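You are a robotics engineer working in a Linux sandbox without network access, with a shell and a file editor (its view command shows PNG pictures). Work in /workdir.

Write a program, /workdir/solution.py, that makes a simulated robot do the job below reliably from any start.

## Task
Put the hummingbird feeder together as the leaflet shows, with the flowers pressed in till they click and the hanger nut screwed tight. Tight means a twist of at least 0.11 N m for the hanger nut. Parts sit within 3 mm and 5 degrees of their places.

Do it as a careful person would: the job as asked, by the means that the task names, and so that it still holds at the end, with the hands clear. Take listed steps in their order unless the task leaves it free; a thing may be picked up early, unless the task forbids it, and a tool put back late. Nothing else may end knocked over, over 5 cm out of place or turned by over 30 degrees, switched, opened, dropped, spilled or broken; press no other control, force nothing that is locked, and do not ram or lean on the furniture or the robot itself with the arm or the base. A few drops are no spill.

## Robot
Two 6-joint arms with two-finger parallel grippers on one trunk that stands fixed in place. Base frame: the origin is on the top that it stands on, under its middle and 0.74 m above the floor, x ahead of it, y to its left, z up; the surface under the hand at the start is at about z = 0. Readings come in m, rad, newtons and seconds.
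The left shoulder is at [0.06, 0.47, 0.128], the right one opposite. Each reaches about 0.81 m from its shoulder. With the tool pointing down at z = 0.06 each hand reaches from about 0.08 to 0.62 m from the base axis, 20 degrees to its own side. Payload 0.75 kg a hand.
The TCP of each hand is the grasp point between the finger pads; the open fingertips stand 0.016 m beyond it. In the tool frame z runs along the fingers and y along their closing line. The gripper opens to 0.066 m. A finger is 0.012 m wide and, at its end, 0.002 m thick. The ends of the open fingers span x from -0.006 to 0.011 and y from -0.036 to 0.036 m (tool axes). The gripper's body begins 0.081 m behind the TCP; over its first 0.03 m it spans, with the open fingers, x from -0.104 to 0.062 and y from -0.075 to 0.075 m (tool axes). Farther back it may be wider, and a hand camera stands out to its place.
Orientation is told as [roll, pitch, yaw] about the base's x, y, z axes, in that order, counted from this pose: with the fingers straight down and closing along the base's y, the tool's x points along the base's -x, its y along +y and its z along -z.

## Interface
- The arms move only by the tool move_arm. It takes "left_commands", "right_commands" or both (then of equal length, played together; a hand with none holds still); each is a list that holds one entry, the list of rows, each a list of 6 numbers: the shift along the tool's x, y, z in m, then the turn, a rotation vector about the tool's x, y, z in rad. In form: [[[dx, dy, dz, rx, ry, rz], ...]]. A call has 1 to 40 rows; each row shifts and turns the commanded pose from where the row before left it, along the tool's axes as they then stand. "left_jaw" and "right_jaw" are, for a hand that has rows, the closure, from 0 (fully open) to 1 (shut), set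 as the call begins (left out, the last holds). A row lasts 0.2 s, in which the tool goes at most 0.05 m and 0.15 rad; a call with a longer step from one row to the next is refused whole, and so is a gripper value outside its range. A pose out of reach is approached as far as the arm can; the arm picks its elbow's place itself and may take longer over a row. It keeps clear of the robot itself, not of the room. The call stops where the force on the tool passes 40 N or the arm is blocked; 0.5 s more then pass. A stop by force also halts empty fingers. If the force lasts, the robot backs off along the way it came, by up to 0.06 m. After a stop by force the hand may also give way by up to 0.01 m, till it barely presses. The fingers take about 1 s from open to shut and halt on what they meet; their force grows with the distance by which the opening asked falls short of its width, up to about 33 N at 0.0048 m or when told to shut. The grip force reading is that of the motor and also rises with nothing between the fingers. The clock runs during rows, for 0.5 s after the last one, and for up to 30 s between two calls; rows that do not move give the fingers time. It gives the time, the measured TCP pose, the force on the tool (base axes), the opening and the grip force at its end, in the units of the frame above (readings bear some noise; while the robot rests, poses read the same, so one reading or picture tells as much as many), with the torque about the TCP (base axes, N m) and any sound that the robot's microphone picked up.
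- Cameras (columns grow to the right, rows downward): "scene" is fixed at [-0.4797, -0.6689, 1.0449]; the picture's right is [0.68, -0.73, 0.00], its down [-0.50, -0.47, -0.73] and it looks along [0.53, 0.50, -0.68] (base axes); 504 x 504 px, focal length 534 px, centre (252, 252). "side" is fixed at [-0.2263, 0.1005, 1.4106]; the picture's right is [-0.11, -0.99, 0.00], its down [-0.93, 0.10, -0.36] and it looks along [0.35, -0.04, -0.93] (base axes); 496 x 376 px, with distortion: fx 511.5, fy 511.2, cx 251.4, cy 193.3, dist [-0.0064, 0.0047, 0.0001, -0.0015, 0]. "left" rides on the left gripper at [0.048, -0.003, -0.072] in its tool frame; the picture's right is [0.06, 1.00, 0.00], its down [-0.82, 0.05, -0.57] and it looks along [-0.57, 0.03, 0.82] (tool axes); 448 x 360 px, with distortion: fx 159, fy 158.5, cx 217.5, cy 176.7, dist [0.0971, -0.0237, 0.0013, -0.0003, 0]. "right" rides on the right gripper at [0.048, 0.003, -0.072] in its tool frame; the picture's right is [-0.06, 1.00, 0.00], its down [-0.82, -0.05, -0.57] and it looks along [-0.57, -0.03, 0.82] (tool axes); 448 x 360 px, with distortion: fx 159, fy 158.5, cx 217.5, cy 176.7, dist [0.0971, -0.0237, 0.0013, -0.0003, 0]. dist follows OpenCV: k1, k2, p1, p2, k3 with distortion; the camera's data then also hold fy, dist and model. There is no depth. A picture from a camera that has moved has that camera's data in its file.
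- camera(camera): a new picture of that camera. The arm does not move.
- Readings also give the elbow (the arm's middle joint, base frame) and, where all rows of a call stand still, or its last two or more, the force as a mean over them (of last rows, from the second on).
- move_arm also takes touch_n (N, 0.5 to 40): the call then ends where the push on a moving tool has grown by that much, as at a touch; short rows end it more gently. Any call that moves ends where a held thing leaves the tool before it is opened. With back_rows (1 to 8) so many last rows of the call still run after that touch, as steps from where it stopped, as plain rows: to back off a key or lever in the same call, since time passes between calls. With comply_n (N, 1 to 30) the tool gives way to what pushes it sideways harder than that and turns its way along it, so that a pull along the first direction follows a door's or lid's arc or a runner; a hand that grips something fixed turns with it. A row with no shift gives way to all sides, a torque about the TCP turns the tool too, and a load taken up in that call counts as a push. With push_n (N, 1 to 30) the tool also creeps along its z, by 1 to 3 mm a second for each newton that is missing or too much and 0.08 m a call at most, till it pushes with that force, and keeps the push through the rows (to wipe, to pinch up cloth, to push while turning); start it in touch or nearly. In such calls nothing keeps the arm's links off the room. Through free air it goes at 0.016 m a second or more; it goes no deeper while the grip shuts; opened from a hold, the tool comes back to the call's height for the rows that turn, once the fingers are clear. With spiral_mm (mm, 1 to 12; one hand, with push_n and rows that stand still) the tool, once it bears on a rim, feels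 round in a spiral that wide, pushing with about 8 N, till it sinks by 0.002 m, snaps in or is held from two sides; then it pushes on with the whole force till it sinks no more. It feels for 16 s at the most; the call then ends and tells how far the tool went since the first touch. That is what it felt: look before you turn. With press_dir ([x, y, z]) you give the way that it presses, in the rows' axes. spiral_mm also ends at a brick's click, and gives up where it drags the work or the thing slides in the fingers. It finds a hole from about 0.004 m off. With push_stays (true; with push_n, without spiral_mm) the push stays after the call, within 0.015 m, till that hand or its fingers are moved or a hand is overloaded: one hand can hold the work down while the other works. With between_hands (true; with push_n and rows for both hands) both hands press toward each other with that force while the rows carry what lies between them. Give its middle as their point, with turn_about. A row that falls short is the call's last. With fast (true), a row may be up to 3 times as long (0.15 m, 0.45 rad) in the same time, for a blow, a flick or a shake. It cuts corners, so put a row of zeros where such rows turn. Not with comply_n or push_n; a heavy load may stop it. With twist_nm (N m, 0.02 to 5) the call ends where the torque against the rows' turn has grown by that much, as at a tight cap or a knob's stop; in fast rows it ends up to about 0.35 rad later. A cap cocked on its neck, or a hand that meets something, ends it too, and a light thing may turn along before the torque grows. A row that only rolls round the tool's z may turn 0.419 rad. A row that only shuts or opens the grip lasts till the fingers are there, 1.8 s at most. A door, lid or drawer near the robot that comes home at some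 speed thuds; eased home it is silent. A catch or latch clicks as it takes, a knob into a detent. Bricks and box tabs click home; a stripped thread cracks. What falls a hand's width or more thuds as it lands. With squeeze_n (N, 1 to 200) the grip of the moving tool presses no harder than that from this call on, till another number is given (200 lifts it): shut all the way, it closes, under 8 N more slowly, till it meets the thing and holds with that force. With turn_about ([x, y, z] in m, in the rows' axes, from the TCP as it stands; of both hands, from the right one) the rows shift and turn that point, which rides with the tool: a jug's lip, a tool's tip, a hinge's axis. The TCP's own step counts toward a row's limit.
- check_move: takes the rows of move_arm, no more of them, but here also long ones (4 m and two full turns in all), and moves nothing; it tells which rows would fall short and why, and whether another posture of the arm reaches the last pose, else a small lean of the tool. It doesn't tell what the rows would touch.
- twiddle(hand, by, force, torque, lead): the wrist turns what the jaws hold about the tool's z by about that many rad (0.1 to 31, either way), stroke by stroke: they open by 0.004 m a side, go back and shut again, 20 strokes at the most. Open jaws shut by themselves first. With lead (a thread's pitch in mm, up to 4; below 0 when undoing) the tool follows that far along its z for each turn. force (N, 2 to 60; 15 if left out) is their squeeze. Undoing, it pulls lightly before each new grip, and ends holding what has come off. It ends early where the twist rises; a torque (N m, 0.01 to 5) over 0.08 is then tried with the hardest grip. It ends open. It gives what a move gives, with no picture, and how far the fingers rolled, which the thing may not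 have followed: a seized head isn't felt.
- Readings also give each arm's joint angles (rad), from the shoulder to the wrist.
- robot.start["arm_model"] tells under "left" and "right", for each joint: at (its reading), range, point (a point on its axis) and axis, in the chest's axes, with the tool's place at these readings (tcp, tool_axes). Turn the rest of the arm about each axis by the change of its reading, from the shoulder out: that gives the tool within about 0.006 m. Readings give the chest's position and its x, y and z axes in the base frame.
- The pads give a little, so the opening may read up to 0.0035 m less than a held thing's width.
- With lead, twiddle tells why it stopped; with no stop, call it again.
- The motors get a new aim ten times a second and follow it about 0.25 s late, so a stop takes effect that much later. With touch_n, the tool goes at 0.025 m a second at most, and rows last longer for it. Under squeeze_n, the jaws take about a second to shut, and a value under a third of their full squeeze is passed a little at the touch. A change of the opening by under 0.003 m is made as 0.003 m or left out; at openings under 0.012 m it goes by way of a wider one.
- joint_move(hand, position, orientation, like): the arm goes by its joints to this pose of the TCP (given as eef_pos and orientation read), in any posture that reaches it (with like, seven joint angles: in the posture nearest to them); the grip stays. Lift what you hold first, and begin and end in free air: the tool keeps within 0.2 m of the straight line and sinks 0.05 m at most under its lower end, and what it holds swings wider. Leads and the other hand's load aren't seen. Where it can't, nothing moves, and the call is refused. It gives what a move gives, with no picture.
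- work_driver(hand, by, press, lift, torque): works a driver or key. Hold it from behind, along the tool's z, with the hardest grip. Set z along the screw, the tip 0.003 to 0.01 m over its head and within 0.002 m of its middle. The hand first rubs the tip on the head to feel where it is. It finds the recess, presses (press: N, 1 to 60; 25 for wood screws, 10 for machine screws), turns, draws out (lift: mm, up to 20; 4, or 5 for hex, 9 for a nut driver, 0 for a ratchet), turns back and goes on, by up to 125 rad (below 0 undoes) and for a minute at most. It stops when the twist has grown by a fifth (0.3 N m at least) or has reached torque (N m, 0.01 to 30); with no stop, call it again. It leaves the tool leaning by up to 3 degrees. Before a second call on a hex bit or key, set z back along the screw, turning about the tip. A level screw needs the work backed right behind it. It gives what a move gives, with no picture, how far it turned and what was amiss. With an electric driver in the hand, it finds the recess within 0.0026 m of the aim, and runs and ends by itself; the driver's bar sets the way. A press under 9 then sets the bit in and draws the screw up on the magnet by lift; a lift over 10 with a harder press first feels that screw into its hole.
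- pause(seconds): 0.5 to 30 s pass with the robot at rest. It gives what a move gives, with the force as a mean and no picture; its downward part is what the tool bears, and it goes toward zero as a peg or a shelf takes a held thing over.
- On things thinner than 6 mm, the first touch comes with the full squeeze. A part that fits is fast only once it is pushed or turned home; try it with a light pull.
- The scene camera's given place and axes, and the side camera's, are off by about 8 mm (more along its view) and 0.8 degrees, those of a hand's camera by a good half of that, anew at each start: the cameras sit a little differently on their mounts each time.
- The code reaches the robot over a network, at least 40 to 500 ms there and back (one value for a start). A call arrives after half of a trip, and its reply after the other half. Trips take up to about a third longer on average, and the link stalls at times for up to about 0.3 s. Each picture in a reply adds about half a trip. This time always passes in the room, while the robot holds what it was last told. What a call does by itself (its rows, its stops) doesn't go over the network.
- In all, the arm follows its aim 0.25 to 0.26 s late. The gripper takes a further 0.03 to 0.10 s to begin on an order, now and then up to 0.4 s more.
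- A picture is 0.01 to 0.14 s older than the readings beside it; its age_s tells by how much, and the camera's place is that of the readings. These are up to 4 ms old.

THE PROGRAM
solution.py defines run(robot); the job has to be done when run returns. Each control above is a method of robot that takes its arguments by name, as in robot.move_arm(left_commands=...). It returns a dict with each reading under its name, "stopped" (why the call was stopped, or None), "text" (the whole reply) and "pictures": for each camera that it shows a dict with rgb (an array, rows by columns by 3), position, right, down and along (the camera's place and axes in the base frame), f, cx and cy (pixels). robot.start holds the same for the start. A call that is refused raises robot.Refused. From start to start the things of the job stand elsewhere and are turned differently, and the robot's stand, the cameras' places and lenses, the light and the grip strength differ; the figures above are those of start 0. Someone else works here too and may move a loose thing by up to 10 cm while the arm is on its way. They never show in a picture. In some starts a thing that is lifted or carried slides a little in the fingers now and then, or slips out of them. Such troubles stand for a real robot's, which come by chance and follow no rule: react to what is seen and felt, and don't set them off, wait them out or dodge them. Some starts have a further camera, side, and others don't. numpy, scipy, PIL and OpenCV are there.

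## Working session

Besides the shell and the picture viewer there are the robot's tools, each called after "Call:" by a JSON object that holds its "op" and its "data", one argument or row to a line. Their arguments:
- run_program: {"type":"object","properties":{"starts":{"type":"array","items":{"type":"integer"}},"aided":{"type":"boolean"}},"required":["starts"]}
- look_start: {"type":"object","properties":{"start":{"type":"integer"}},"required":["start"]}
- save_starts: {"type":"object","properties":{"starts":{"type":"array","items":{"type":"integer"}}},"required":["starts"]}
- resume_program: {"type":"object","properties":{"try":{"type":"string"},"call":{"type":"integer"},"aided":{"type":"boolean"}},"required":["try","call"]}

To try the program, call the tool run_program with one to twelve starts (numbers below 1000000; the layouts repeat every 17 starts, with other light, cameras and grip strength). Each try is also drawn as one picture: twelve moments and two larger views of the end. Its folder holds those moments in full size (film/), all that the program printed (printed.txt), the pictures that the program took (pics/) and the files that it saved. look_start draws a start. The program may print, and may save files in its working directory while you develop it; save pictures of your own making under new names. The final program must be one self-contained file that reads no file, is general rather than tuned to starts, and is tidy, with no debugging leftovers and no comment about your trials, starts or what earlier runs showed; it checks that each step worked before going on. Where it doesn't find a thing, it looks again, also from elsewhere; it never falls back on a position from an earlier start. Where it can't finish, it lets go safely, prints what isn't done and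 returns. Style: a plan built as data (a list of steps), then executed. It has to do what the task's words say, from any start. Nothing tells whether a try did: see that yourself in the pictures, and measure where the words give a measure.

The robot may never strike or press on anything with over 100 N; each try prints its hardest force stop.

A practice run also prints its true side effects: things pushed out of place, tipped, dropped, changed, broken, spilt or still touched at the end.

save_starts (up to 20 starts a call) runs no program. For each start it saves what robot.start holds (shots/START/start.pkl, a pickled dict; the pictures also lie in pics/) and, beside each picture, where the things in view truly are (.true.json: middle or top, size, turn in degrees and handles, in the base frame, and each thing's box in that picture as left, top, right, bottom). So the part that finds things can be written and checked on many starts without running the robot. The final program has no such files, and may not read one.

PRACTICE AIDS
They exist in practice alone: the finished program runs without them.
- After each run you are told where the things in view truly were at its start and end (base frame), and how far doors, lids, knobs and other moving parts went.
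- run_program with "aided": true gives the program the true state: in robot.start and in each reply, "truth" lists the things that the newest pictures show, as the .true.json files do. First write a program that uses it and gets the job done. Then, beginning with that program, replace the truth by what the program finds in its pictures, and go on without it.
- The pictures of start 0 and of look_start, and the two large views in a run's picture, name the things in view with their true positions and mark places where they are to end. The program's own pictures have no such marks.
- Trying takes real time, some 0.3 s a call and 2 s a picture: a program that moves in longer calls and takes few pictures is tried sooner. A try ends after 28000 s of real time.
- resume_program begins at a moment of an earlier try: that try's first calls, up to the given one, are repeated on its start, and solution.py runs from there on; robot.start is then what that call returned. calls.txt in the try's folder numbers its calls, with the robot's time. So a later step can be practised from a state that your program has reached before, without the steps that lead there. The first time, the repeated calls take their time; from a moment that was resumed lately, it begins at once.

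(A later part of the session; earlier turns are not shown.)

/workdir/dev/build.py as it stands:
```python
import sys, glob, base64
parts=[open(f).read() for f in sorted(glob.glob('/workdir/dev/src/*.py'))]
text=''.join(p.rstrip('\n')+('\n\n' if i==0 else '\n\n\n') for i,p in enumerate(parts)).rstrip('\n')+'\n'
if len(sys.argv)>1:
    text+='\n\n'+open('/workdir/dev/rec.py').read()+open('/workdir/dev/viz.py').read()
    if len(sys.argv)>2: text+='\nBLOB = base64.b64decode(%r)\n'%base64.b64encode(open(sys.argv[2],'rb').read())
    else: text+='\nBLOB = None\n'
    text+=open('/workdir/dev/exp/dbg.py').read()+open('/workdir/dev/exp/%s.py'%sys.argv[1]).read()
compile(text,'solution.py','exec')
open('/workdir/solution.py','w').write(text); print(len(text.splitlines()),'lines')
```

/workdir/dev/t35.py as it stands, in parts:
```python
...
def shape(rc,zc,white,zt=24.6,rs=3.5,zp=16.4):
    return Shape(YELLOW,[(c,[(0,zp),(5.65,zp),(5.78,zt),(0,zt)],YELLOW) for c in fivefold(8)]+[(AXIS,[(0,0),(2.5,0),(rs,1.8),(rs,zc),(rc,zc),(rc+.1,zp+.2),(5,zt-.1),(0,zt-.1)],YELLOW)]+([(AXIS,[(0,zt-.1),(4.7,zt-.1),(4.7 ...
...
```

```bash
cd /workdir; for d in runs/062_start*/; do echo "== $d: $(grep -c . $d/detail.txt) lines; setbacks: $(grep -c SETBACK $d/detail.txt); puts: $(grep -c ' PUT ' $d/detail.txt); flowers left: $(grep -c 'LEFT flower' $d/detail.txt)"; grep -E "SETBACK|WAYOUT|STUDY" $d/detail.txt | cut -c1-180; done; grep -E "LEFT flower" runs/062_start234/detail.txt; grep -E "LEFT (stopper|shade)" runs/062_start240/detail.txt; ls runs/062_start234/film; ls runs/062_start234/pics | tail -4; ls runs/062_start240/pics | tail -4
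```

```text
== runs/062_start230/: 197 lines; setbacks: 0; puts: 2; flowers left: 5
#476 STUDY True nut@table p[ 413.2 -334.7   13.4] tilt 89.6 az -37 spin -19.5 sup 0.80/1.00 
== runs/062_start231/: 225 lines; setbacks: 0; puts: 5; flowers left: 5
#577 WAYOUT right [ 1.48  0.12  2.17 -0.07  1.54 -0.16]
#577 WAYOUT right [ 1.25  0.54  1.6   1.08  0.68 -1.62]
== runs/062_start232/: 219 lines; setbacks: 0; puts: 5; flowers left: 5
== runs/062_start233/: 218 lines; setbacks: 0; puts: 4; flowers left: 5
#339 WAYOUT right [1.   0.68 0.7  0.33 1.06 2.63]
#339 WAYOUT right [0.9  0.59 0.72 0.37 1.16 2.55]
#534 STUDY True nut@table p[ 185.5 -217.5   13.1] tilt 89.4 az 155 spin 28.5 sup 0.89/1.00 
== runs/062_start234/: 213 lines; setbacks: 0; puts: 3; flowers left: 5
== runs/062_start235/: 213 lines; setbacks: 0; puts: 4; flowers left: 5
#343 WAYOUT right [0.96 0.79 0.53 0.43 1.24 2.51]
#343 WAYOUT right [0.92 0.48 0.91 0.46 1.18 2.43]
#531 STUDY True nut@table p[  33.5 -181.9   13.8] tilt 88.4 az -24 spin -8.5 sup 0.88/1.00 
== runs/062_start236/: 213 lines; setbacks: 0; puts: 4; flowers left: 5
#144 STUDY True flower@table p[ 342.4 -142.1   25.5] tilt 178.6 az -101 spin -14.6 sup 0.83/1.00 
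== runs/062_start237/: 223 lines; setbacks: 0; puts: 4; flowers left: 5
== runs/062_start238/: 213 lines; setbacks: 0; puts: 4; flowers left: 5
== runs/062_start239/: 199 lines; setbacks: 0; puts: 2; flowers left: 5
#505 STUDY True nut@table p[ 104.6 -232.2   14.3] tilt 90.5 az -169 spin -6.6 sup 0.93/1.00 
== runs/062_start240/: 216 lines; setbacks: 0; puts: 4; flowers left: 5
#252 WAYOUT right [ 0.05  0.08  2.07 -0.11  1.36 -0.45]
#252 WAYOUT right [ 1.31  0.92  0.6  -0.32  1.63 -1.55]
== runs/062_start241/: 210 lines; setbacks: 0; puts: 4; flowers left: 5
#339 WAYOUT left [-0.99  0.84  0.56 -0.29  1.11 -2.62]
#339 WAYOUT left [-0.91  0.63  0.66 -0.33  1.24 -2.58]
#185 LEFT flower@cover p[47.9 -0.3  1. ] tilt 0.2 az 140 spin -35.5 sup 0.92/1.00 
#216 LEFT flower@cover p[-39.1 -27.9   0.9] tilt 0.2 az 175 spin -25.5 sup 0.95/1.00 
#252 LEFT flower@cover p[14.7 45.6  1. ] tilt 0.0 az 35 spin 11.1 sup 0.99/1.00 
#285 LEFT flower@cover p[-38.8  28.2   0.9] tilt 0.1 az -136 spin -13.0 sup 1.00/1.00 
#339 LEFT flower@cover p[ 15.1 -45.6   0.9] tilt 0.2 az -153 spin 25.9 sup 0.95/1.00 
#427 LEFT stopper@basin p[ -0.2   0.  109.8] tilt 0.2 az -14 spin 5.2 sup 0.90/0.93 
#467 LEFT shade@basin p[ -0.5   0.3 119.6] tilt 0.0 az -32 spin -17.7 sup 1.00/0.75 
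00_0s.png
01_43s.png
02_85s.png
03_131s.png
04_186s.png
05_262s.png
06_414s.png
07_575s.png
08_749s.png
09_878s.png
10_1025s.png
11_1179s.png
978_right.json
978_right.png
982_right.json
982_right.png
965_left.json
965_left.png
969_left.json
969_left.png
```

View /workdir/runs/062_start234/film.png

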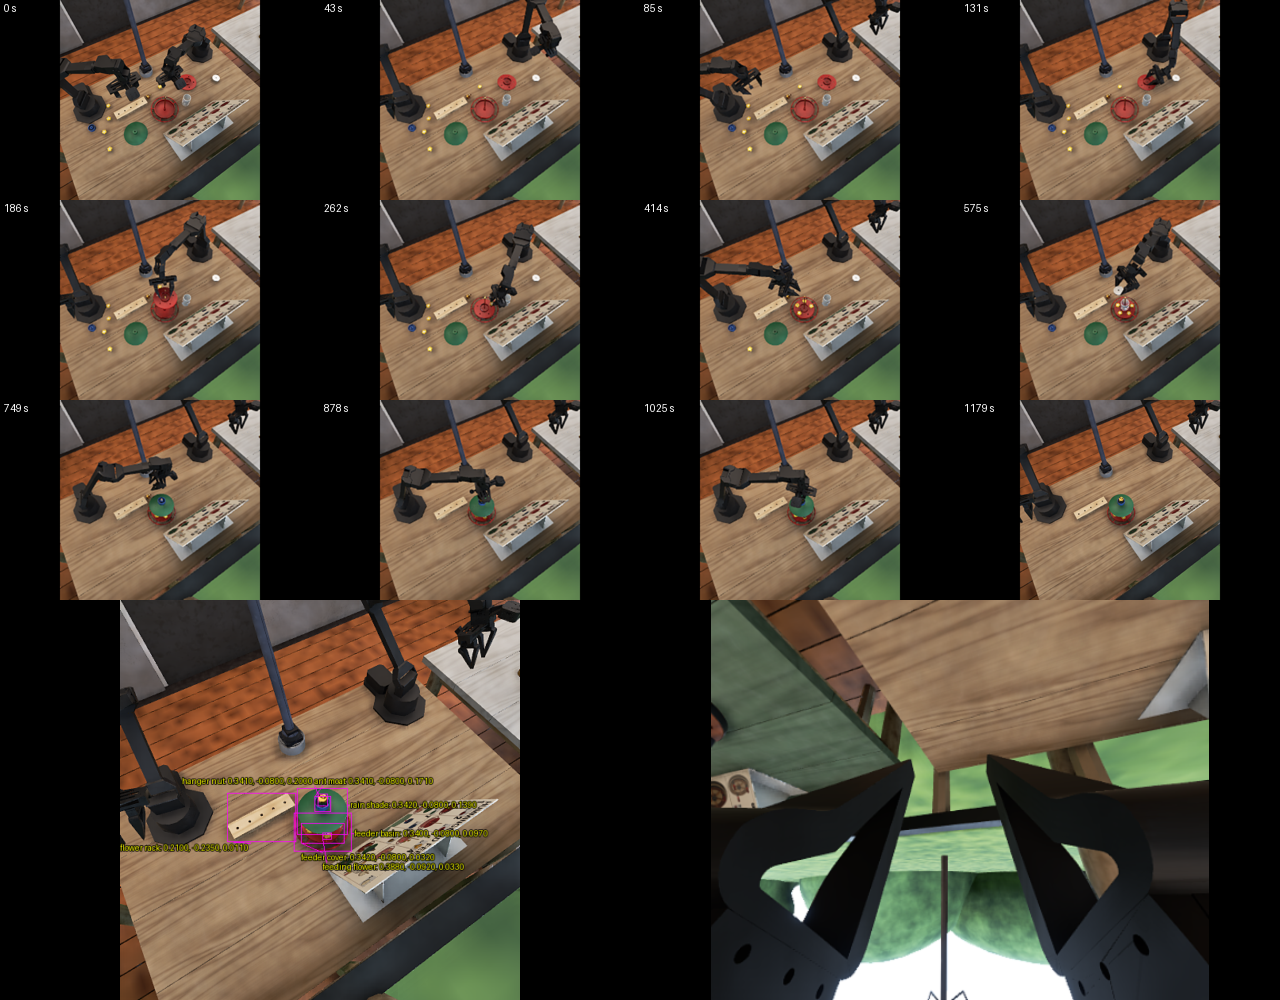

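```bash
cd /workdir; python3 - <<'EOF'
import cv2, glob, numpy as np
def last(d, n): return sorted(glob.glob(f'runs/{d}/pics/*t.png'), key=lambda f:int(f.split('/')[-1].split('_')[0]))[-n:]
v=sorted(glob.glob('runs/062_start234/v*.jpg'))
a=cv2.imread('runs/062_start234/film/07_575s.png'); print(a.shape)
h,w=a.shape[:2]; a=cv2.resize(a[int(.40*h):int(.68*h), int(.36*w):int(.64*w)], (448,360), interpolation=cv2.INTER_CUBIC)
row1=[a]+[cv2.imread(f) for f in last('062_start234',2)]
f240=sorted(glob.glob('runs/062_start240/pics/*t.png'), key=lambda f:int(f.split('/')[-1].split('_')[0]))
near=min(f240,key=lambda f:abs(int(f.split('/')[-1].split('_')[0])-462)); print(near)
row2=[cv2.imread(near)]+[cv2.imread(f) for f in last('062_start240',2)]
cv2.imwrite('dev/g1.png', np.vstack([np.hstack(row1), np.hstack(row2)]))
EOF
```

```text
(400, 640, 3)
runs/062_start240/pics/473_left.png
```

View /workdir/dev/g1.png

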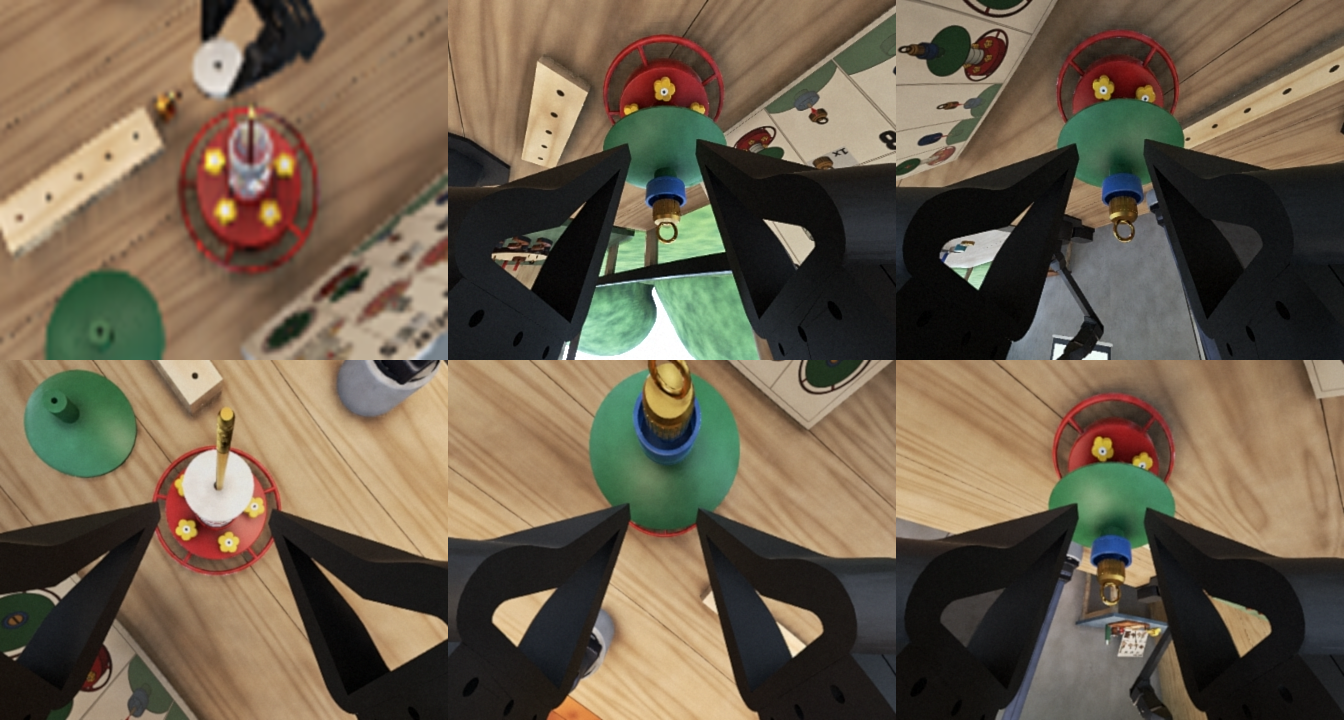

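```bash
cd /workdir/dev; python3 build.py; cp ../solution.py final_063.py; cp -r src src_063; cd /workdir; python3 /tmp/lint.py; grep -nE "open\(|pickle|import |truth|print\(" solution.py; md5sum solution.py
```

```text
2579 lines
1557     def open(self, opening=FULL_OPENING):
2161         arm.open(widest_opening(Space(self.world, arm.rig, [thing]), thing.kind, T))
2193         arm.open(opening_for(thing.kind))
2444             arm.open(opening_for('nut'))
2504                 arm.open(min(max(arm.rig.opening + 0.012, opening_for(thing.kind) if thing else 0), FULL_OPENING))
2555         print(f'Setback: {setback}')
2576             print('Not done:', '; '.join(left.name for left in PLAN[k:] if left.needed))
2579     print(f'Not seen in place: {", ".join(astray)}' if astray else 'The feeder is put together.')
7:from dataclasses import dataclass
8:from itertools import combinations, product
9:from typing import Callable
11:import cv2
12:import numpy as np
13:from scipy.sparse.csgraph import dijkstra
14:from scipy.spatial.distance import cdist
15:from scipy.spatial.transform import Rotation
1557:    def open(self, opening=FULL_OPENING):
2161:        arm.open(widest_opening(Space(self.world, arm.rig, [thing]), thing.kind, T))
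2193:        arm.open(opening_for(thing.kind))
2444:            arm.open(opening_for('nut'))
2504:                arm.open(min(max(arm.rig.opening + 0.012, opening_for(thing.kind) if thing else 0), FULL_OPENING))
2555:        print(f'Setback: {setback}')
2576:            print('Not done:', '; '.join(left.name for left in PLAN[k:] if left.needed))
2579:    print(f'Not seen in place: {", ".join(astray)}' if astray else 'The feeder is put together.')
43ee559d39ad423264eba2ea4046d092  solution.py
```

Call:
{"op": "run_program", "data": {
  "starts": [242,243,244,245,246,247,248,249,250,251,252,253],
  "aided": false
}}

```text
start 242: the program ran to its end; ended at 1136 s after 849 calls; force stops 0; side effects: none; picture: runs/063_start242/film.png
truly, at the start (base frame, m): feeder basin middle [0.267, 0.026, 0.097], turned -89.0 degrees; feeder cover middle [0.205, 0.286, 0.014], turned 9.0 degrees; nectar tube middle [0.226, 0.453, 0.043], turned 165.0 degrees; tube stopper middle [0.344, 0.294, 0.009], turned -90.0 degrees; rain shade middle [0.557, -0.24, 0.021], turned -175.0 degrees; ant moat middle [0.435, -0.453, 0.011], turned 94.0 degrees; feeding flower middle [0.111, -0.286, 0.013], turned -57.0 degrees; feeding flower middle [0.136, -0.054, 0.013], turned 146.0 degrees; feeding flower middle [0.257, -0.14, 0.013], turned 54.0 degrees; feeding flower middle [0.196, -0.452, 0.013], turned -114.0 degrees; feeding flower middle [0.397, -0.14, 0.013], turned -94.0 degrees; hanger nut middle [0.303, -0.382, 0.014], turned -46.0 degrees; leaflet middle [0.539, 0.147, 0.133], turned -88.0 degrees; flower rack middle [0.287, -0.223, 0.011], turned -99.0 degrees
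truly, at the end (base frame, m): feeder basin middle [0.262, 0.031, 0.097], turned -167.0 degrees; feeder cover middle [0.263, 0.03, 0.032], turned 50.0 degrees; nectar tube middle [0.262, 0.03, 0.073], turned 145.0 degrees; tube stopper middle [0.262, 0.031, 0.117], turned 38.0 degrees; rain shade middle [0.262, 0.031, 0.139], turned -160.0 degrees; ant moat middle [0.262, 0.031, 0.171], turned -170.0 degrees; feeding flower middle [0.28, 0.075, 0.033], turned -17.0 degrees; feeding flower middle [0.311, 0.027, 0.033], turned 79.0 degrees; feeding flower middle [0.226, 0.061, 0.033], turned 19.0 degrees; feeding flower middle [0.275, -0.016, 0.033], turned 170.0 degrees; feeding flower middle [0.222, 0.005, 0.033], turned -39.0 degrees; hanger nut middle [0.263, 0.031, 0.2], turned -83.0 degrees; flower rack middle [0.287, -0.223, 0.011], turned -99.0 degrees
The feeder is put together.

start 243: the program ran to its end; ended at 1474 s after 1071 calls; force stops 0; side effects: none; picture: runs/063_start243/film.png
truly, at the start (base frame, m): feeder basin middle [0.333, 0.029, 0.097], turned -98.0 degrees; feeder cover middle [0.197, 0.243, 0.014], turned 79.0 degrees; nectar tube middle [0.203, 0.453, 0.043], turned -178.0 degrees; tube stopper middle [0.345, 0.458, 0.009], turned -86.0 degrees; rain shade middle [0.496, -0.204, 0.021], turned 88.0 degrees; ant moat middle [0.343, -0.364, 0.011], turned -7.0 degrees; feeding flower middle [0.171, -0.364, 0.013], turned 55.0 degrees; feeding flower middle [0.183, -0.001, 0.013], turned 47.0 degrees; feeding flower middle [0.203, -0.225, 0.013], turned 35.0 degrees; feeding flower middle [0.193, -0.126, 0.013], turned 19.0 degrees; feeding flower middle [0.312, -0.218, 0.013], turned 41.0 degrees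; hanger nut middle [0.247, -0.4, 0.014], turned 144.0 degrees; flower rack middle [0.26, -0.185, 0.011], turned -90.0 degrees; leaflet middle [0.619, 0.239, 0.133], turned -83.0 degrees
truly, at the end (base frame, m): feeder basin middle [0.306, 0.052, 0.097], turned 61.0 degrees; feeder cover middle [0.305, 0.051, 0.032], turned -87.0 degrees; nectar tube middle [0.305, 0.051, 0.073], turned -150.0 degrees; tube stopper middle [0.305, 0.052, 0.117], turned 17.0 degrees; rain shade middle [0.305, 0.052, 0.139], turned 95.0 degrees; ant moat middle [0.306, 0.052, 0.171], turned 164.0 degrees; feeding flower middle [0.265, 0.077, 0.033], turned -138.0 degrees; feeding flower middle [0.268, 0.02, 0.033], turned -142.0 degrees; feeding flower middle [0.323, 0.006, 0.033], turned -31.0 degrees; feeding flower middle [0.353, 0.053, 0.033], turned -55.0 degrees; feeding flower middle [0.317, 0.097, 0.033], turned 124.0 degrees; hanger nut middle [0.306, 0.052, 0.2], turned 100.0 degrees
Setback: the flower doesn't go in
The feeder is put together.

start 244: the program ran to its end; ended at 1124 s after 869 calls; force stops 0; side effects: none; picture: runs/063_start244/film.png
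truly, at the start (base frame, m): feeder basin middle [0.251, -0.03, 0.097], turned -87.0 degrees; feeder cover middle [0.215, 0.181, 0.014], turned -88.0 degrees; nectar tube middle [0.045, 0.14, 0.043], turned 150.0 degrees; tube stopper middle [0.129, 0.339, 0.009], turned -43.0 degrees; rain shade middle [0.439, -0.259, 0.021], turned -99.0 degrees; ant moat middle [0.407, -0.395, 0.011], turned 24.0 degrees; feeding flower middle [0.119, -0.065, 0.013], turned -6.0 degrees; feeding flower middle [0.301, -0.405, 0.013], turned -70.0 degrees; feeding flower middle [0.066, -0.206, 0.013], turned 16.0 degrees; feeding flower middle [0.071, -0.318, 0.013], turned -64.0 degrees; feeding flower middle [0.308, -0.48, 0.013], turned 123.0 degrees; hanger nut middle [0.001, -0.305, 0.014], turned -3.0 degrees; leaflet middle [0.496, 0.145, 0.133], turned -91.0 degrees; flower rack middle [0.16, -0.235, 0.011], turned -90.0 degrees
truly, at the end (base frame, m): feeder basin middle [0.251, -0.037, 0.097], turned -98.0 degrees; feeder cover middle [0.251, -0.035, 0.032], turned -99.0 degrees; nectar tube middle [0.25, -0.036, 0.073], turned 124.0 degrees; tube stopper middle [0.251, -0.036, 0.117], turned 11.0 degrees; rain shade middle [0.25, -0.036, 0.139], turned -103.0 degrees; ant moat middle [0.25, -0.035, 0.171], turned 60.0 degrees; feeding flower middle [0.272, 0.008, 0.033], turned 14.0 degrees; feeding flower middle [0.217, -0.001, 0.033], turned -45.0 degrees; feeding flower middle [0.258, -0.083, 0.033], turned -42.0 degrees; feeding flower middle [0.208, -0.057, 0.033], turned 73.0 degrees; feeding flower middle [0.298, -0.043, 0.033], turned 64.0 degrees; hanger nut middle [0.251, -0.036, 0.2], turned -132.0 degrees; flower rack middle [0.16, -0.235, 0.011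], turned -90.0 degrees
Setback: the right arm has no free way
The feeder is put together.

start 245: the program ran to its end; ended at 1253 s after 892 calls; force stops 0; side effects: none; picture: runs/063_start245/film.png
truly, at the start (base frame, m): feeder basin middle [0.37, 0.02, 0.097], turned -95.0 degrees; feeder cover middle [0.439, 0.382, 0.014], turned -1.0 degrees; nectar tube middle [0.398, 0.229, 0.043], turned -170.0 degrees; tube stopper middle [0.269, 0.39, 0.009], turned -156.0 degrees; rain shade middle [0.457, -0.182, 0.021], turned 89.0 degrees; ant moat middle [0.275, -0.33, 0.011], turned 90.0 degrees; feeding flower middle [0.12, -0.224, 0.013], turned 36.0 degrees; feeding flower middle [0.269, -0.254, 0.013], turned -105.0 degrees; feeding flower middle [0.217, -0.392, 0.013], turned -69.0 degrees; feeding flower middle [0.207, -0.002, 0.013], turned -2.0 degrees; feeding flower middle [0.454, -0.316, 0.013], turned 66.0 degrees; hanger nut middle [0.346, -0.449, 0.014], turned -56.0 degrees; flower rack middle [0.202, -0.173, 0.011], turned -75.0 degrees; leaflet middle [0.644, 0.142, 0.133], turned -88.0 degrees
truly, at the end (base frame, m): feeder basin middle [0.36, 0.095, 0.097], turned -173.0 degrees; feeder cover middle [0.361, 0.095, 0.032], turned -102.0 degrees; nectar tube middle [0.362, 0.095, 0.073], turned 150.0 degrees; tube stopper middle [0.361, 0.095, 0.117], turned -72.0 degrees; rain shade middle [0.361, 0.095, 0.139], turned 77.0 degrees; ant moat middle [0.361, 0.095, 0.171], turned 3.0 degrees; feeding flower middle [0.386, 0.136, 0.033], turned 169.0 degrees; feeding flower middle [0.317, 0.075, 0.033], turned 85.0 degrees; feeding flower middle [0.366, 0.047, 0.033], turned -119.0 degrees; feeding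 flower middle [0.408, 0.084, 0.033], turned -49.0 degrees; feeding flower middle [0.329, 0.13, 0.033], turned -49.0 degrees; hanger nut middle [0.361, 0.095, 0.2], turned 114.0 degrees
The feeder is put together.

start 246: the program ran to its end; ended at 1215 s after 919 calls; force stops 0; side effects: none; picture: runs/063_start246/film.png
truly, at the start (base frame, m): feeder basin middle [0.355, 0.059, 0.097], turned -90.0 degrees; feeder cover middle [0.251, 0.307, 0.014], turned -93.0 degrees; nectar tube middle [0.106, 0.314, 0.043], turned 65.0 degrees; tube stopper middle [0.448, 0.207, 0.009], turned -124.0 degrees; rain shade middle [0.512, -0.173, 0.021], turned -118.0 degrees; ant moat middle [0.473, -0.359, 0.011], turned 119.0 degrees; feeding flower middle [0.194, 0.053, 0.013], turned -4.0 degrees; feeding flower middle [0.481, 0.11, 0.013], turned 12.0 degrees; feeding flower middle [0.327, -0.165, 0.013], turned 76.0 degrees; feeding flower middle [0.219, -0.289, 0.013], turned 108.0 degrees; feeding flower middle [0.175, -0.175, 0.013], turned -100.0 degrees; hanger nut middle [0.303, -0.351, 0.014], turned -141.0 degrees; flower rack middle [0.207, -0.122, 0.011], turned -70.0 degrees; leaflet middle [0.64, 0.293, 0.133], turned -89.0 degrees
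truly, at the end (base frame, m): feeder basin middle [0.354, 0.068, 0.097], turned 78.0 degrees; feeder cover middle [0.355, 0.067, 0.032], turned 76.0 degrees; nectar tube middle [0.356, 0.067, 0.073], turned 135.0 degrees; tube stopper middle [0.355, 0.067, 0.117], turned -132.0 degrees; rain shade middle [0.355, 0.067, 0.139], turned -112.0 degrees; ant moat middle [0.355, 0.066, 0.171], turned -135.0 degrees; feeding flower middle [0.33, 0.027, 0.033], turned -162.0 degrees; feeding flower middle [0.4, 0.085, 0.033], turned -60.0 degrees; feeding flower middle [0.352, 0.115, 0.033], turned -109.0 degrees; feeding flower middle [0.309, 0.079, 0.033], turned -38.0 degrees; feeding flower middle [0.386, 0.03, 0.033], turned 10.0 degrees; hanger nut middle [0.354, 0.067, 0.2], turned -72.0 degrees
The feeder is put together.

start 247: the program ran to its end; ended at 1079 s after 833 calls; force stops 0; side effects: none; picture: runs/063_start247/film.png
truly, at the start (base frame, m): feeder basin middle [0.376, 0.133, 0.097], turned -90.0 degrees; feeder cover middle [0.228, 0.368, 0.014], turned 97.0 degrees; nectar tube middle [0.314, 0.544, 0.043], turned 180.0 degrees; tube stopper middle [0.363, 0.353, 0.009], turned -120.0 degrees; rain shade middle [0.53, -0.181, 0.021], turned -76.0 degrees; ant moat middle [0.507, -0.012, 0.011], turned -151.0 degrees; feeding flower middle [0.161, 0.04, 0.013], turned -85.0 degrees; feeding flower middle [0.261, -0.27, 0.013], turned -178.0 degrees; feeding flower middle [0.434, -0.028, 0.013], turned 174.0 degrees; feeding flower middle [0.153, -0.241, 0.013], turned 106.0 degrees; feeding flower middle [0.224, 0.093, 0.013], turned 57.0 degrees; hanger nut middle [0.429, -0.347, 0.014], turned -44.0 degrees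; flower rack middle [0.227, -0.123, 0.011], turned -102.0 degrees; leaflet middle [0.656, 0.338, 0.133], turned -89.0 degrees
truly, at the end (base frame, m): feeder basin middle [0.372, 0.132, 0.097], turned -23.0 degrees; feeder cover middle [0.372, 0.132, 0.032], turned -167.0 degrees; nectar tube middle [0.371, 0.132, 0.073], turned -38.0 degrees; tube stopper middle [0.371, 0.133, 0.117], turned -102.0 degrees; rain shade middle [0.37, 0.133, 0.139], turned -68.0 degrees; ant moat middle [0.371, 0.133, 0.171], turned -161.0 degrees; feeding flower middle [0.39, 0.176, 0.033], turned 42.0 degrees; feeding flower middle [0.419, 0.128, 0.033], turned -110.0 degrees; feeding flower middle [0.383, 0.085, 0.033], turned -51.0 degrees; feeding flower middle [0.331, 0.107, 0.033], turned -54.0 degrees; feeding flower middle [0.335, 0.163, 0.033], turned 148.0 degrees; hanger nut middle [0.371, 0.133, 0.2], turned 122.0 degrees
The feeder is put together.

start 248: the program ran to its end; ended at 1393 s after 869 calls; force stops 0; side effects: none; picture: runs/063_start248/film.png
truly, at the start (base frame, m): feeder basin middle [0.351, 0.037, 0.097], turned -99.0 degrees; feeder cover middle [0.224, 0.286, 0.014], turned -3.0 degrees; nectar tube middle [0.475, 0.333, 0.043], turned 176.0 degrees; tube stopper middle [0.325, 0.453, 0.009], turned 12.0 degrees; rain shade middle [0.392, -0.18, 0.021], turned 95.0 degrees; ant moat middle [0.168, -0.345, 0.011], turned 53.0 degrees; feeding flower middle [0.177, 0.173, 0.013], turned 7.0 degrees; feeding flower middle [0.201, -0.414, 0.013], turned 99.0 degrees; feeding flower middle [0.209, -0.074, 0.013], turned -24.0 degrees; feeding flower middle [0.27, -0.421, 0.013], turned 92.0 degrees; feeding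 flower middle [0.511, -0.109, 0.013], turned -74.0 degrees; hanger nut middle [0.096, -0.282, 0.014], turned 108.0 degrees; flower rack middle [0.26, -0.185, 0.011], turned -90.0 degrees; leaflet middle [0.63, 0.159, 0.133], turned -92.0 degrees
truly, at the end (base frame, m): feeder basin middle [0.269, 0.09, 0.097], turned 105.0 degrees; feeder cover middle [0.27, 0.09, 0.032], turned -39.0 degrees; nectar tube middle [0.27, 0.09, 0.073], turned 111.0 degrees; tube stopper middle [0.27, 0.09, 0.117], turned 112.0 degrees; rain shade middle [0.27, 0.089, 0.139], turned 101.0 degrees; ant moat middle [0.27, 0.089, 0.171], turned -93.0 degrees; feeding flower middle [0.315, 0.072, 0.033], turned 172.0 degrees; feeding flower middle [0.224, 0.077, 0.033], turned -57.0 degrees; feeding flower middle [0.244, 0.13, 0.033], turned 112.0 degrees; feeding flower middle [0.268, 0.042, 0.033], turned 52.0 degrees; feeding flower middle [0.3, 0.127, 0.033], turned 112.0 degrees; hanger nut middle [0.269, 0.089, 0.2], turned -83.0 degrees
The feeder is put together.

start 249: the program ran to its end; ended at 1268 s after 948 calls; force stops 0; side effects: none; picture: runs/063_start249/film.png
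truly, at the start (base frame, m): feeder basin middle [0.38, 0.022, 0.097], turned -97.0 degrees; feeder cover middle [0.17, 0.227, 0.014], turned -75.0 degrees; nectar tube middle [0.37, 0.271, 0.043], turned 50.0 degrees; tube stopper middle [0.328, 0.411, 0.009], turned 78.0 degrees; rain shade middle [0.562, -0.252, 0.021], turned 12.0 degrees; ant moat middle [0.364, -0.324, 0.011], turned -164.0 degrees; feeding flower middle [0.225, 0.063, 0.013], turned -82.0 degrees; feeding flower middle [0.349, -0.201, 0.013], turned -49.0 degrees; feeding flower middle [0.187, -0.171, 0.013], turned 50.0 degrees; feeding flower middle [0.307, -0.451, 0.013], turned -21.0 degrees; feeding flower middle [0.17, -0.269, 0.009], turned -9.0 degrees; hanger nut middle [0.067, -0.282, 0.014], turned -93.0 degrees; flower rack middle [0.253, -0.206, 0.011], turned -89.0 degrees; leaflet middle [0.624, 0.231, 0.133], turned -86.0 degrees
truly, at the end (base frame, m): feeder basin middle [0.362, 0.12, 0.097], turned 75.0 degrees; feeder cover middle [0.362, 0.118, 0.032], turned 146.0 degrees; nectar tube middle [0.362, 0.117, 0.073], turned 19.0 degrees; tube stopper middle [0.362, 0.118, 0.117], turned -150.0 degrees; rain shade middle [0.362, 0.118, 0.139], turned 46.0 degrees; ant moat middle [0.362, 0.118, 0.171], turned 16.0 degrees; feeding flower middle [0.335, 0.078, 0.033], turned 101.0 degrees; feeding flower middle [0.36, 0.166, 0.033], turned 133.0 degrees; feeding flower middle [0.407, 0.134, 0.033], turned 59.0 degrees; feeding flower middle [0.316, 0.131, 0.033], turned -124.0 degrees; feeding flower middle [0.392, 0.08, 0.033], turned -41.0 degrees; hanger nut middle [0.362, 0.119, 0.2], turned 119.0 degrees
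The feeder is put together.

start 250: the program ran to its end; ended at 1170 s after 851 calls; force stops 0; side effects: none; picture: runs/063_start250/film.png
truly, at the start (base frame, m): feeder basin middle [0.4, 0.06, 0.097], turned -104.0 degrees; feeder cover middle [0.197, 0.31, 0.014], turned -155.0 degrees; nectar tube middle [0.224, 0.071, 0.043], turned 76.0 degrees; tube stopper middle [0.363, 0.341, 0.009], turned 127.0 degrees; rain shade middle [0.415, -0.204, 0.021], turned -41.0 degrees; ant moat middle [0.313, -0.451, 0.011], turned -22.0 degrees; feeding flower middle [0.244, 0.164, 0.013], turned -105.0 degrees; feeding flower middle [0.207, -0.016, 0.013], turned 67.0 degrees; feeding flower middle [0.241, -0.43, 0.013], turned -53.0 degrees; feeding flower middle [0.467, -0.358, 0.013], turned 51.0 degrees; feeding flower middle [0.325, -0.383, 0.013], turned -2.0 degrees; hanger nut middle [0.179, -0.204, 0.014], turned 167.0 degrees; flower rack middle [0.26, -0.185, 0.011], turned -90.0 degrees; leaflet middle [0.637, 0.261, 0.133], turned -89.0 degrees
truly, at the end (base frame, m): feeder basin middle [0.399, 0.136, 0.097], turned -145.0 degrees; feeder cover middle [0.401, 0.138, 0.032], turned -146.0 degrees; nectar tube middle [0.4, 0.138, 0.073], turned 6.0 degrees; tube stopper middle [0.4, 0.137, 0.117], turned 77.0 degrees; rain shade middle [0.399, 0.137, 0.139], turned -49.0 degrees; ant moat middle [0.4, 0.137, 0.171], turned 117.0 degrees; feeding flower middle [0.447, 0.151, 0.033], turned -116.0 degrees; feeding flower middle [0.356, 0.154, 0.033], turned -127.0 degrees; feeding flower middle [0.427, 0.098, 0.033], turned -80.0 degrees; feeding flower middle [0.371, 0.1, 0.033], turned 40.0 degrees; feeding flower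 middle [0.402, 0.186, 0.033], turned 173.0 degrees; hanger nut middle [0.4, 0.137, 0.2], turned 118.0 degrees
The feeder is put together.

start 251: the program ran to its end; ended at 1333 s after 938 calls; force stops 0; side effects: none; picture: runs/063_start251/film.png
truly, at the start (base frame, m): feeder basin middle [0.336, -0.05, 0.097], turned -88.0 degrees; feeder cover middle [0.241, 0.206, 0.014], turned -178.0 degrees; nectar tube middle [0.371, 0.099, 0.043], turned -129.0 degrees; tube stopper middle [0.328, 0.406, 0.009], turned -105.0 degrees; rain shade middle [0.375, -0.288, 0.021], turned -172.0 degrees; ant moat middle [0.2, -0.508, 0.011], turned 71.0 degrees; feeding flower middle [0.204, -0.391, 0.013], turned -120.0 degrees; feeding flower middle [0.175, 0.014, 0.013], turned -40.0 degrees; feeding flower middle [0.383, -0.463, 0.013], turned -60.0 degrees; feeding flower middle [0.118, -0.357, 0.013], turned 74.0 degrees; feeding flower middle [0.269, -0.45, 0.013], turned -23.0 degrees; hanger nut middle [0.196, -0.088, 0.014], turned 96.0 degrees; leaflet middle [0.56, 0.065, 0.133], turned -89.0 degrees; flower rack middle [0.21, -0.235, 0.011], turned -90.0 degrees
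truly, at the end (base frame, m): feeder basin middle [0.319, -0.047, 0.097], turned -174.0 degrees; feeder cover middle [0.321, -0.046, 0.032], turned -172.0 degrees; nectar tube middle [0.32, -0.045, 0.073], turned -177.0 degrees; tube stopper middle [0.32, -0.046, 0.117], turned -114.0 degrees; rain shade middle [0.321, -0.046, 0.139], turned 177.0 degrees; ant moat middle [0.321, -0.047, 0.171], turned -11.0 degrees; feeding flower middle [0.277, -0.067, 0.033], turned 112.0 degrees; feeding flower middle [0.368, -0.055, 0.033], turned -48.0 degrees; feeding flower middle [0.327, -0.093, 0.033], turned 170.0 degrees; feeding flower middle [0.287, -0.011, 0.033], turned 108.0 degrees; feeding flower middle [0.343, -0.004, 0.033], turned -47.0 degrees; hanger nut middle [0.32, -0.047, 0.2], turned -143.0 degrees; flower rack middle [0.21, -0.235, 0.011], turned -90.0 degrees
The feeder is put together.

start 252: the program ran to its end; ended at 1611 s after 891 calls; force stops 0; side effects: none; picture: runs/063_start252/film.png
truly, at the start (base frame, m): feeder basin middle [0.355, 0.059, 0.097], turned -90.0 degrees; feeder cover middle [0.249, 0.387, 0.014], turned -109.0 degrees; nectar tube middle [0.174, 0.105, 0.043], turned -93.0 degrees; tube stopper middle [0.174, 0.219, 0.009], turned -107.0 degrees; rain shade middle [0.414, -0.165, 0.021], turned -85.0 degrees; ant moat middle [0.443, -0.336, 0.011], turned 32.0 degrees; feeding flower middle [0.164, 0.038, 0.013], turned -19.0 degrees; feeding flower middle [0.483, -0.017, 0.013], turned -157.0 degrees; feeding flower middle [0.27, -0.357, 0.013], turned -131.0 degrees; feeding flower middle [0.367, -0.279, 0.013], turned 13.0 degrees; feeding flower middle [0.181, -0.026, 0.013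], turned -131.0 degrees; hanger nut middle [0.049, -0.192, 0.014], turned -43.0 degrees; flower rack middle [0.26, -0.135, 0.011], turned -90.0 degrees; leaflet middle [0.601, 0.264, 0.133], turned -102.0 degrees
truly, at the end (base frame, m): feeder basin middle [0.35, 0.09, 0.097], turned 76.0 degrees; feeder cover middle [0.351, 0.09, 0.032], turned 74.0 degrees; nectar tube middle [0.351, 0.091, 0.073], turned -153.0 degrees; rain shade middle [0.35, 0.09, 0.139], turned -100.0 degrees; ant moat middle [0.351, 0.09, 0.171], turned 153.0 degrees; feeding flower middle [0.396, 0.106, 0.033], turned 32.0 degrees; feeding flower middle [0.35, 0.138, 0.033], turned 56.0 degrees; feeding flower middle [0.305, 0.104, 0.033], turned 115.0 degrees; feeding flower middle [0.38, 0.052, 0.033], turned 55.0 degrees; feeding flower middle [0.324, 0.051, 0.033], turned 43.0 degrees; hanger nut middle [0.35, 0.089, 0.2], turned -72.0 degrees
The feeder is put together.

start 253: the program ran to its end; ended at 1327 s after 924 calls; force stops 0; side effects: none; picture: runs/063_start253/film.png
truly, at the start (base frame, m): feeder basin middle [0.34, 0.127, 0.097], turned -98.0 degrees; feeder cover middle [0.372, 0.387, 0.014], turned -44.0 degrees; nectar tube middle [0.224, 0.394, 0.043], turned 136.0 degrees; tube stopper middle [0.116, 0.258, 0.009], turned 10.0 degrees; rain shade middle [0.582, -0.097, 0.021], turned 82.0 degrees; ant moat middle [0.43, -0.242, 0.011], turned 21.0 degrees; feeding flower middle [0.185, 0.149, 0.013], turned -66.0 degrees; feeding flower middle [0.167, -0.121, 0.013], turned -60.0 degrees; feeding flower middle [0.508, 0.023, 0.013], turned 10.0 degrees; feeding flower middle [0.314, -0.203, 0.013], turned -151.0 degrees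; feeding flower middle [0.338, -0.143, 0.013], turned -158.0 degrees; hanger nut middle [0.101, -0.157, 0.014], turned 104.0 degrees; flower rack middle [0.26, -0.085, 0.011], turned -90.0 degrees; leaflet middle [0.613, 0.328, 0.133], turned -89.0 degrees
truly, at the end (base frame, m): feeder basin middle [0.343, 0.134, 0.097], turned -32.0 degrees; feeder cover middle [0.342, 0.136, 0.032], turned -33.0 degrees; nectar tube middle [0.341, 0.136, 0.073], turned 146.0 degrees; tube stopper middle [0.341, 0.135, 0.117], turned 93.0 degrees; rain shade middle [0.341, 0.135, 0.139], turned 95.0 degrees; ant moat middle [0.342, 0.135, 0.171], turned -26.0 degrees; feeding flower middle [0.312, 0.174, 0.033], turned 42.0 degrees; feeding flower middle [0.368, 0.176, 0.033], turned -76.0 degrees; feeding flower middle [0.344, 0.088, 0.033], turned 67.0 degrees; feeding flower middle [0.297, 0.119, 0.033], turned 81.0 degrees; feeding flower middle [0.388, 0.123, 0.033], turned 140.0 degrees; hanger nut middle [0.342, 0.135, 0.2], turned -67.0 degrees
The feeder is put together.
```

```bash
cd /workdir; md5sum solution.py runs/063_start252/solution.py; python3 - <<'EOF'
import cv2, glob, numpy as np
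def pics(d): return sorted(glob.glob(f'runs/{d}/pics/*t.png'), key=lambda f:int(f.split('/')[-1].split('_')[0]))
def sheet(fs, cols, out, s=0.5):
    ims=[]
    for f in fs:
        im=cv2.resize(cv2.imread(f),None,fx=s,fy=s,interpolation=cv2.INTER_AREA); cv2.putText(im,f.split('/')[-1][:-4],(3,14),0,0.45,(0,255,255),1); ims.append(im)
    while len(ims)%cols: ims.append(np.zeros_like(ims[0]))
    cv2.imwrite(out,np.vstack([np.hstack(ims[i:i+cols]) for i in range(0,len(ims),cols)]))
n=lambda f:int(f.split('/')[-1].split('_')[0])
a=[f for f in pics('063_start252') if 400<n(f)<570]; print(len(a)); sheet(a[:24],6,'dev/g1.png')
b=[f for f in pics('063_start243') if 140<n(f)<600]; print(len(b), [n(f) for f in b]); sheet(b[:72],9,'dev/g2.png',0.42)
EOF
```

```text
43ee559d39ad423264eba2ea4046d092  solution.py
43ee559d39ad423264eba2ea4046d092  runs/063_start252/solution.py
19
52 [141, 145, 150, 168, 173, 180, 185, 188, 209, 230, 247, 254, 261, 264, 269, 287, 291, 299, 308, 313, 319, 324, 328, 345, 350, 358, 367, 372, 378, 382, 386, 407, 427, 445, 469, 472, 476, 482, 486, 492, 496, 499, 521, 526, 532, 537, 541, 566, 571, 580, 584, 588]
```

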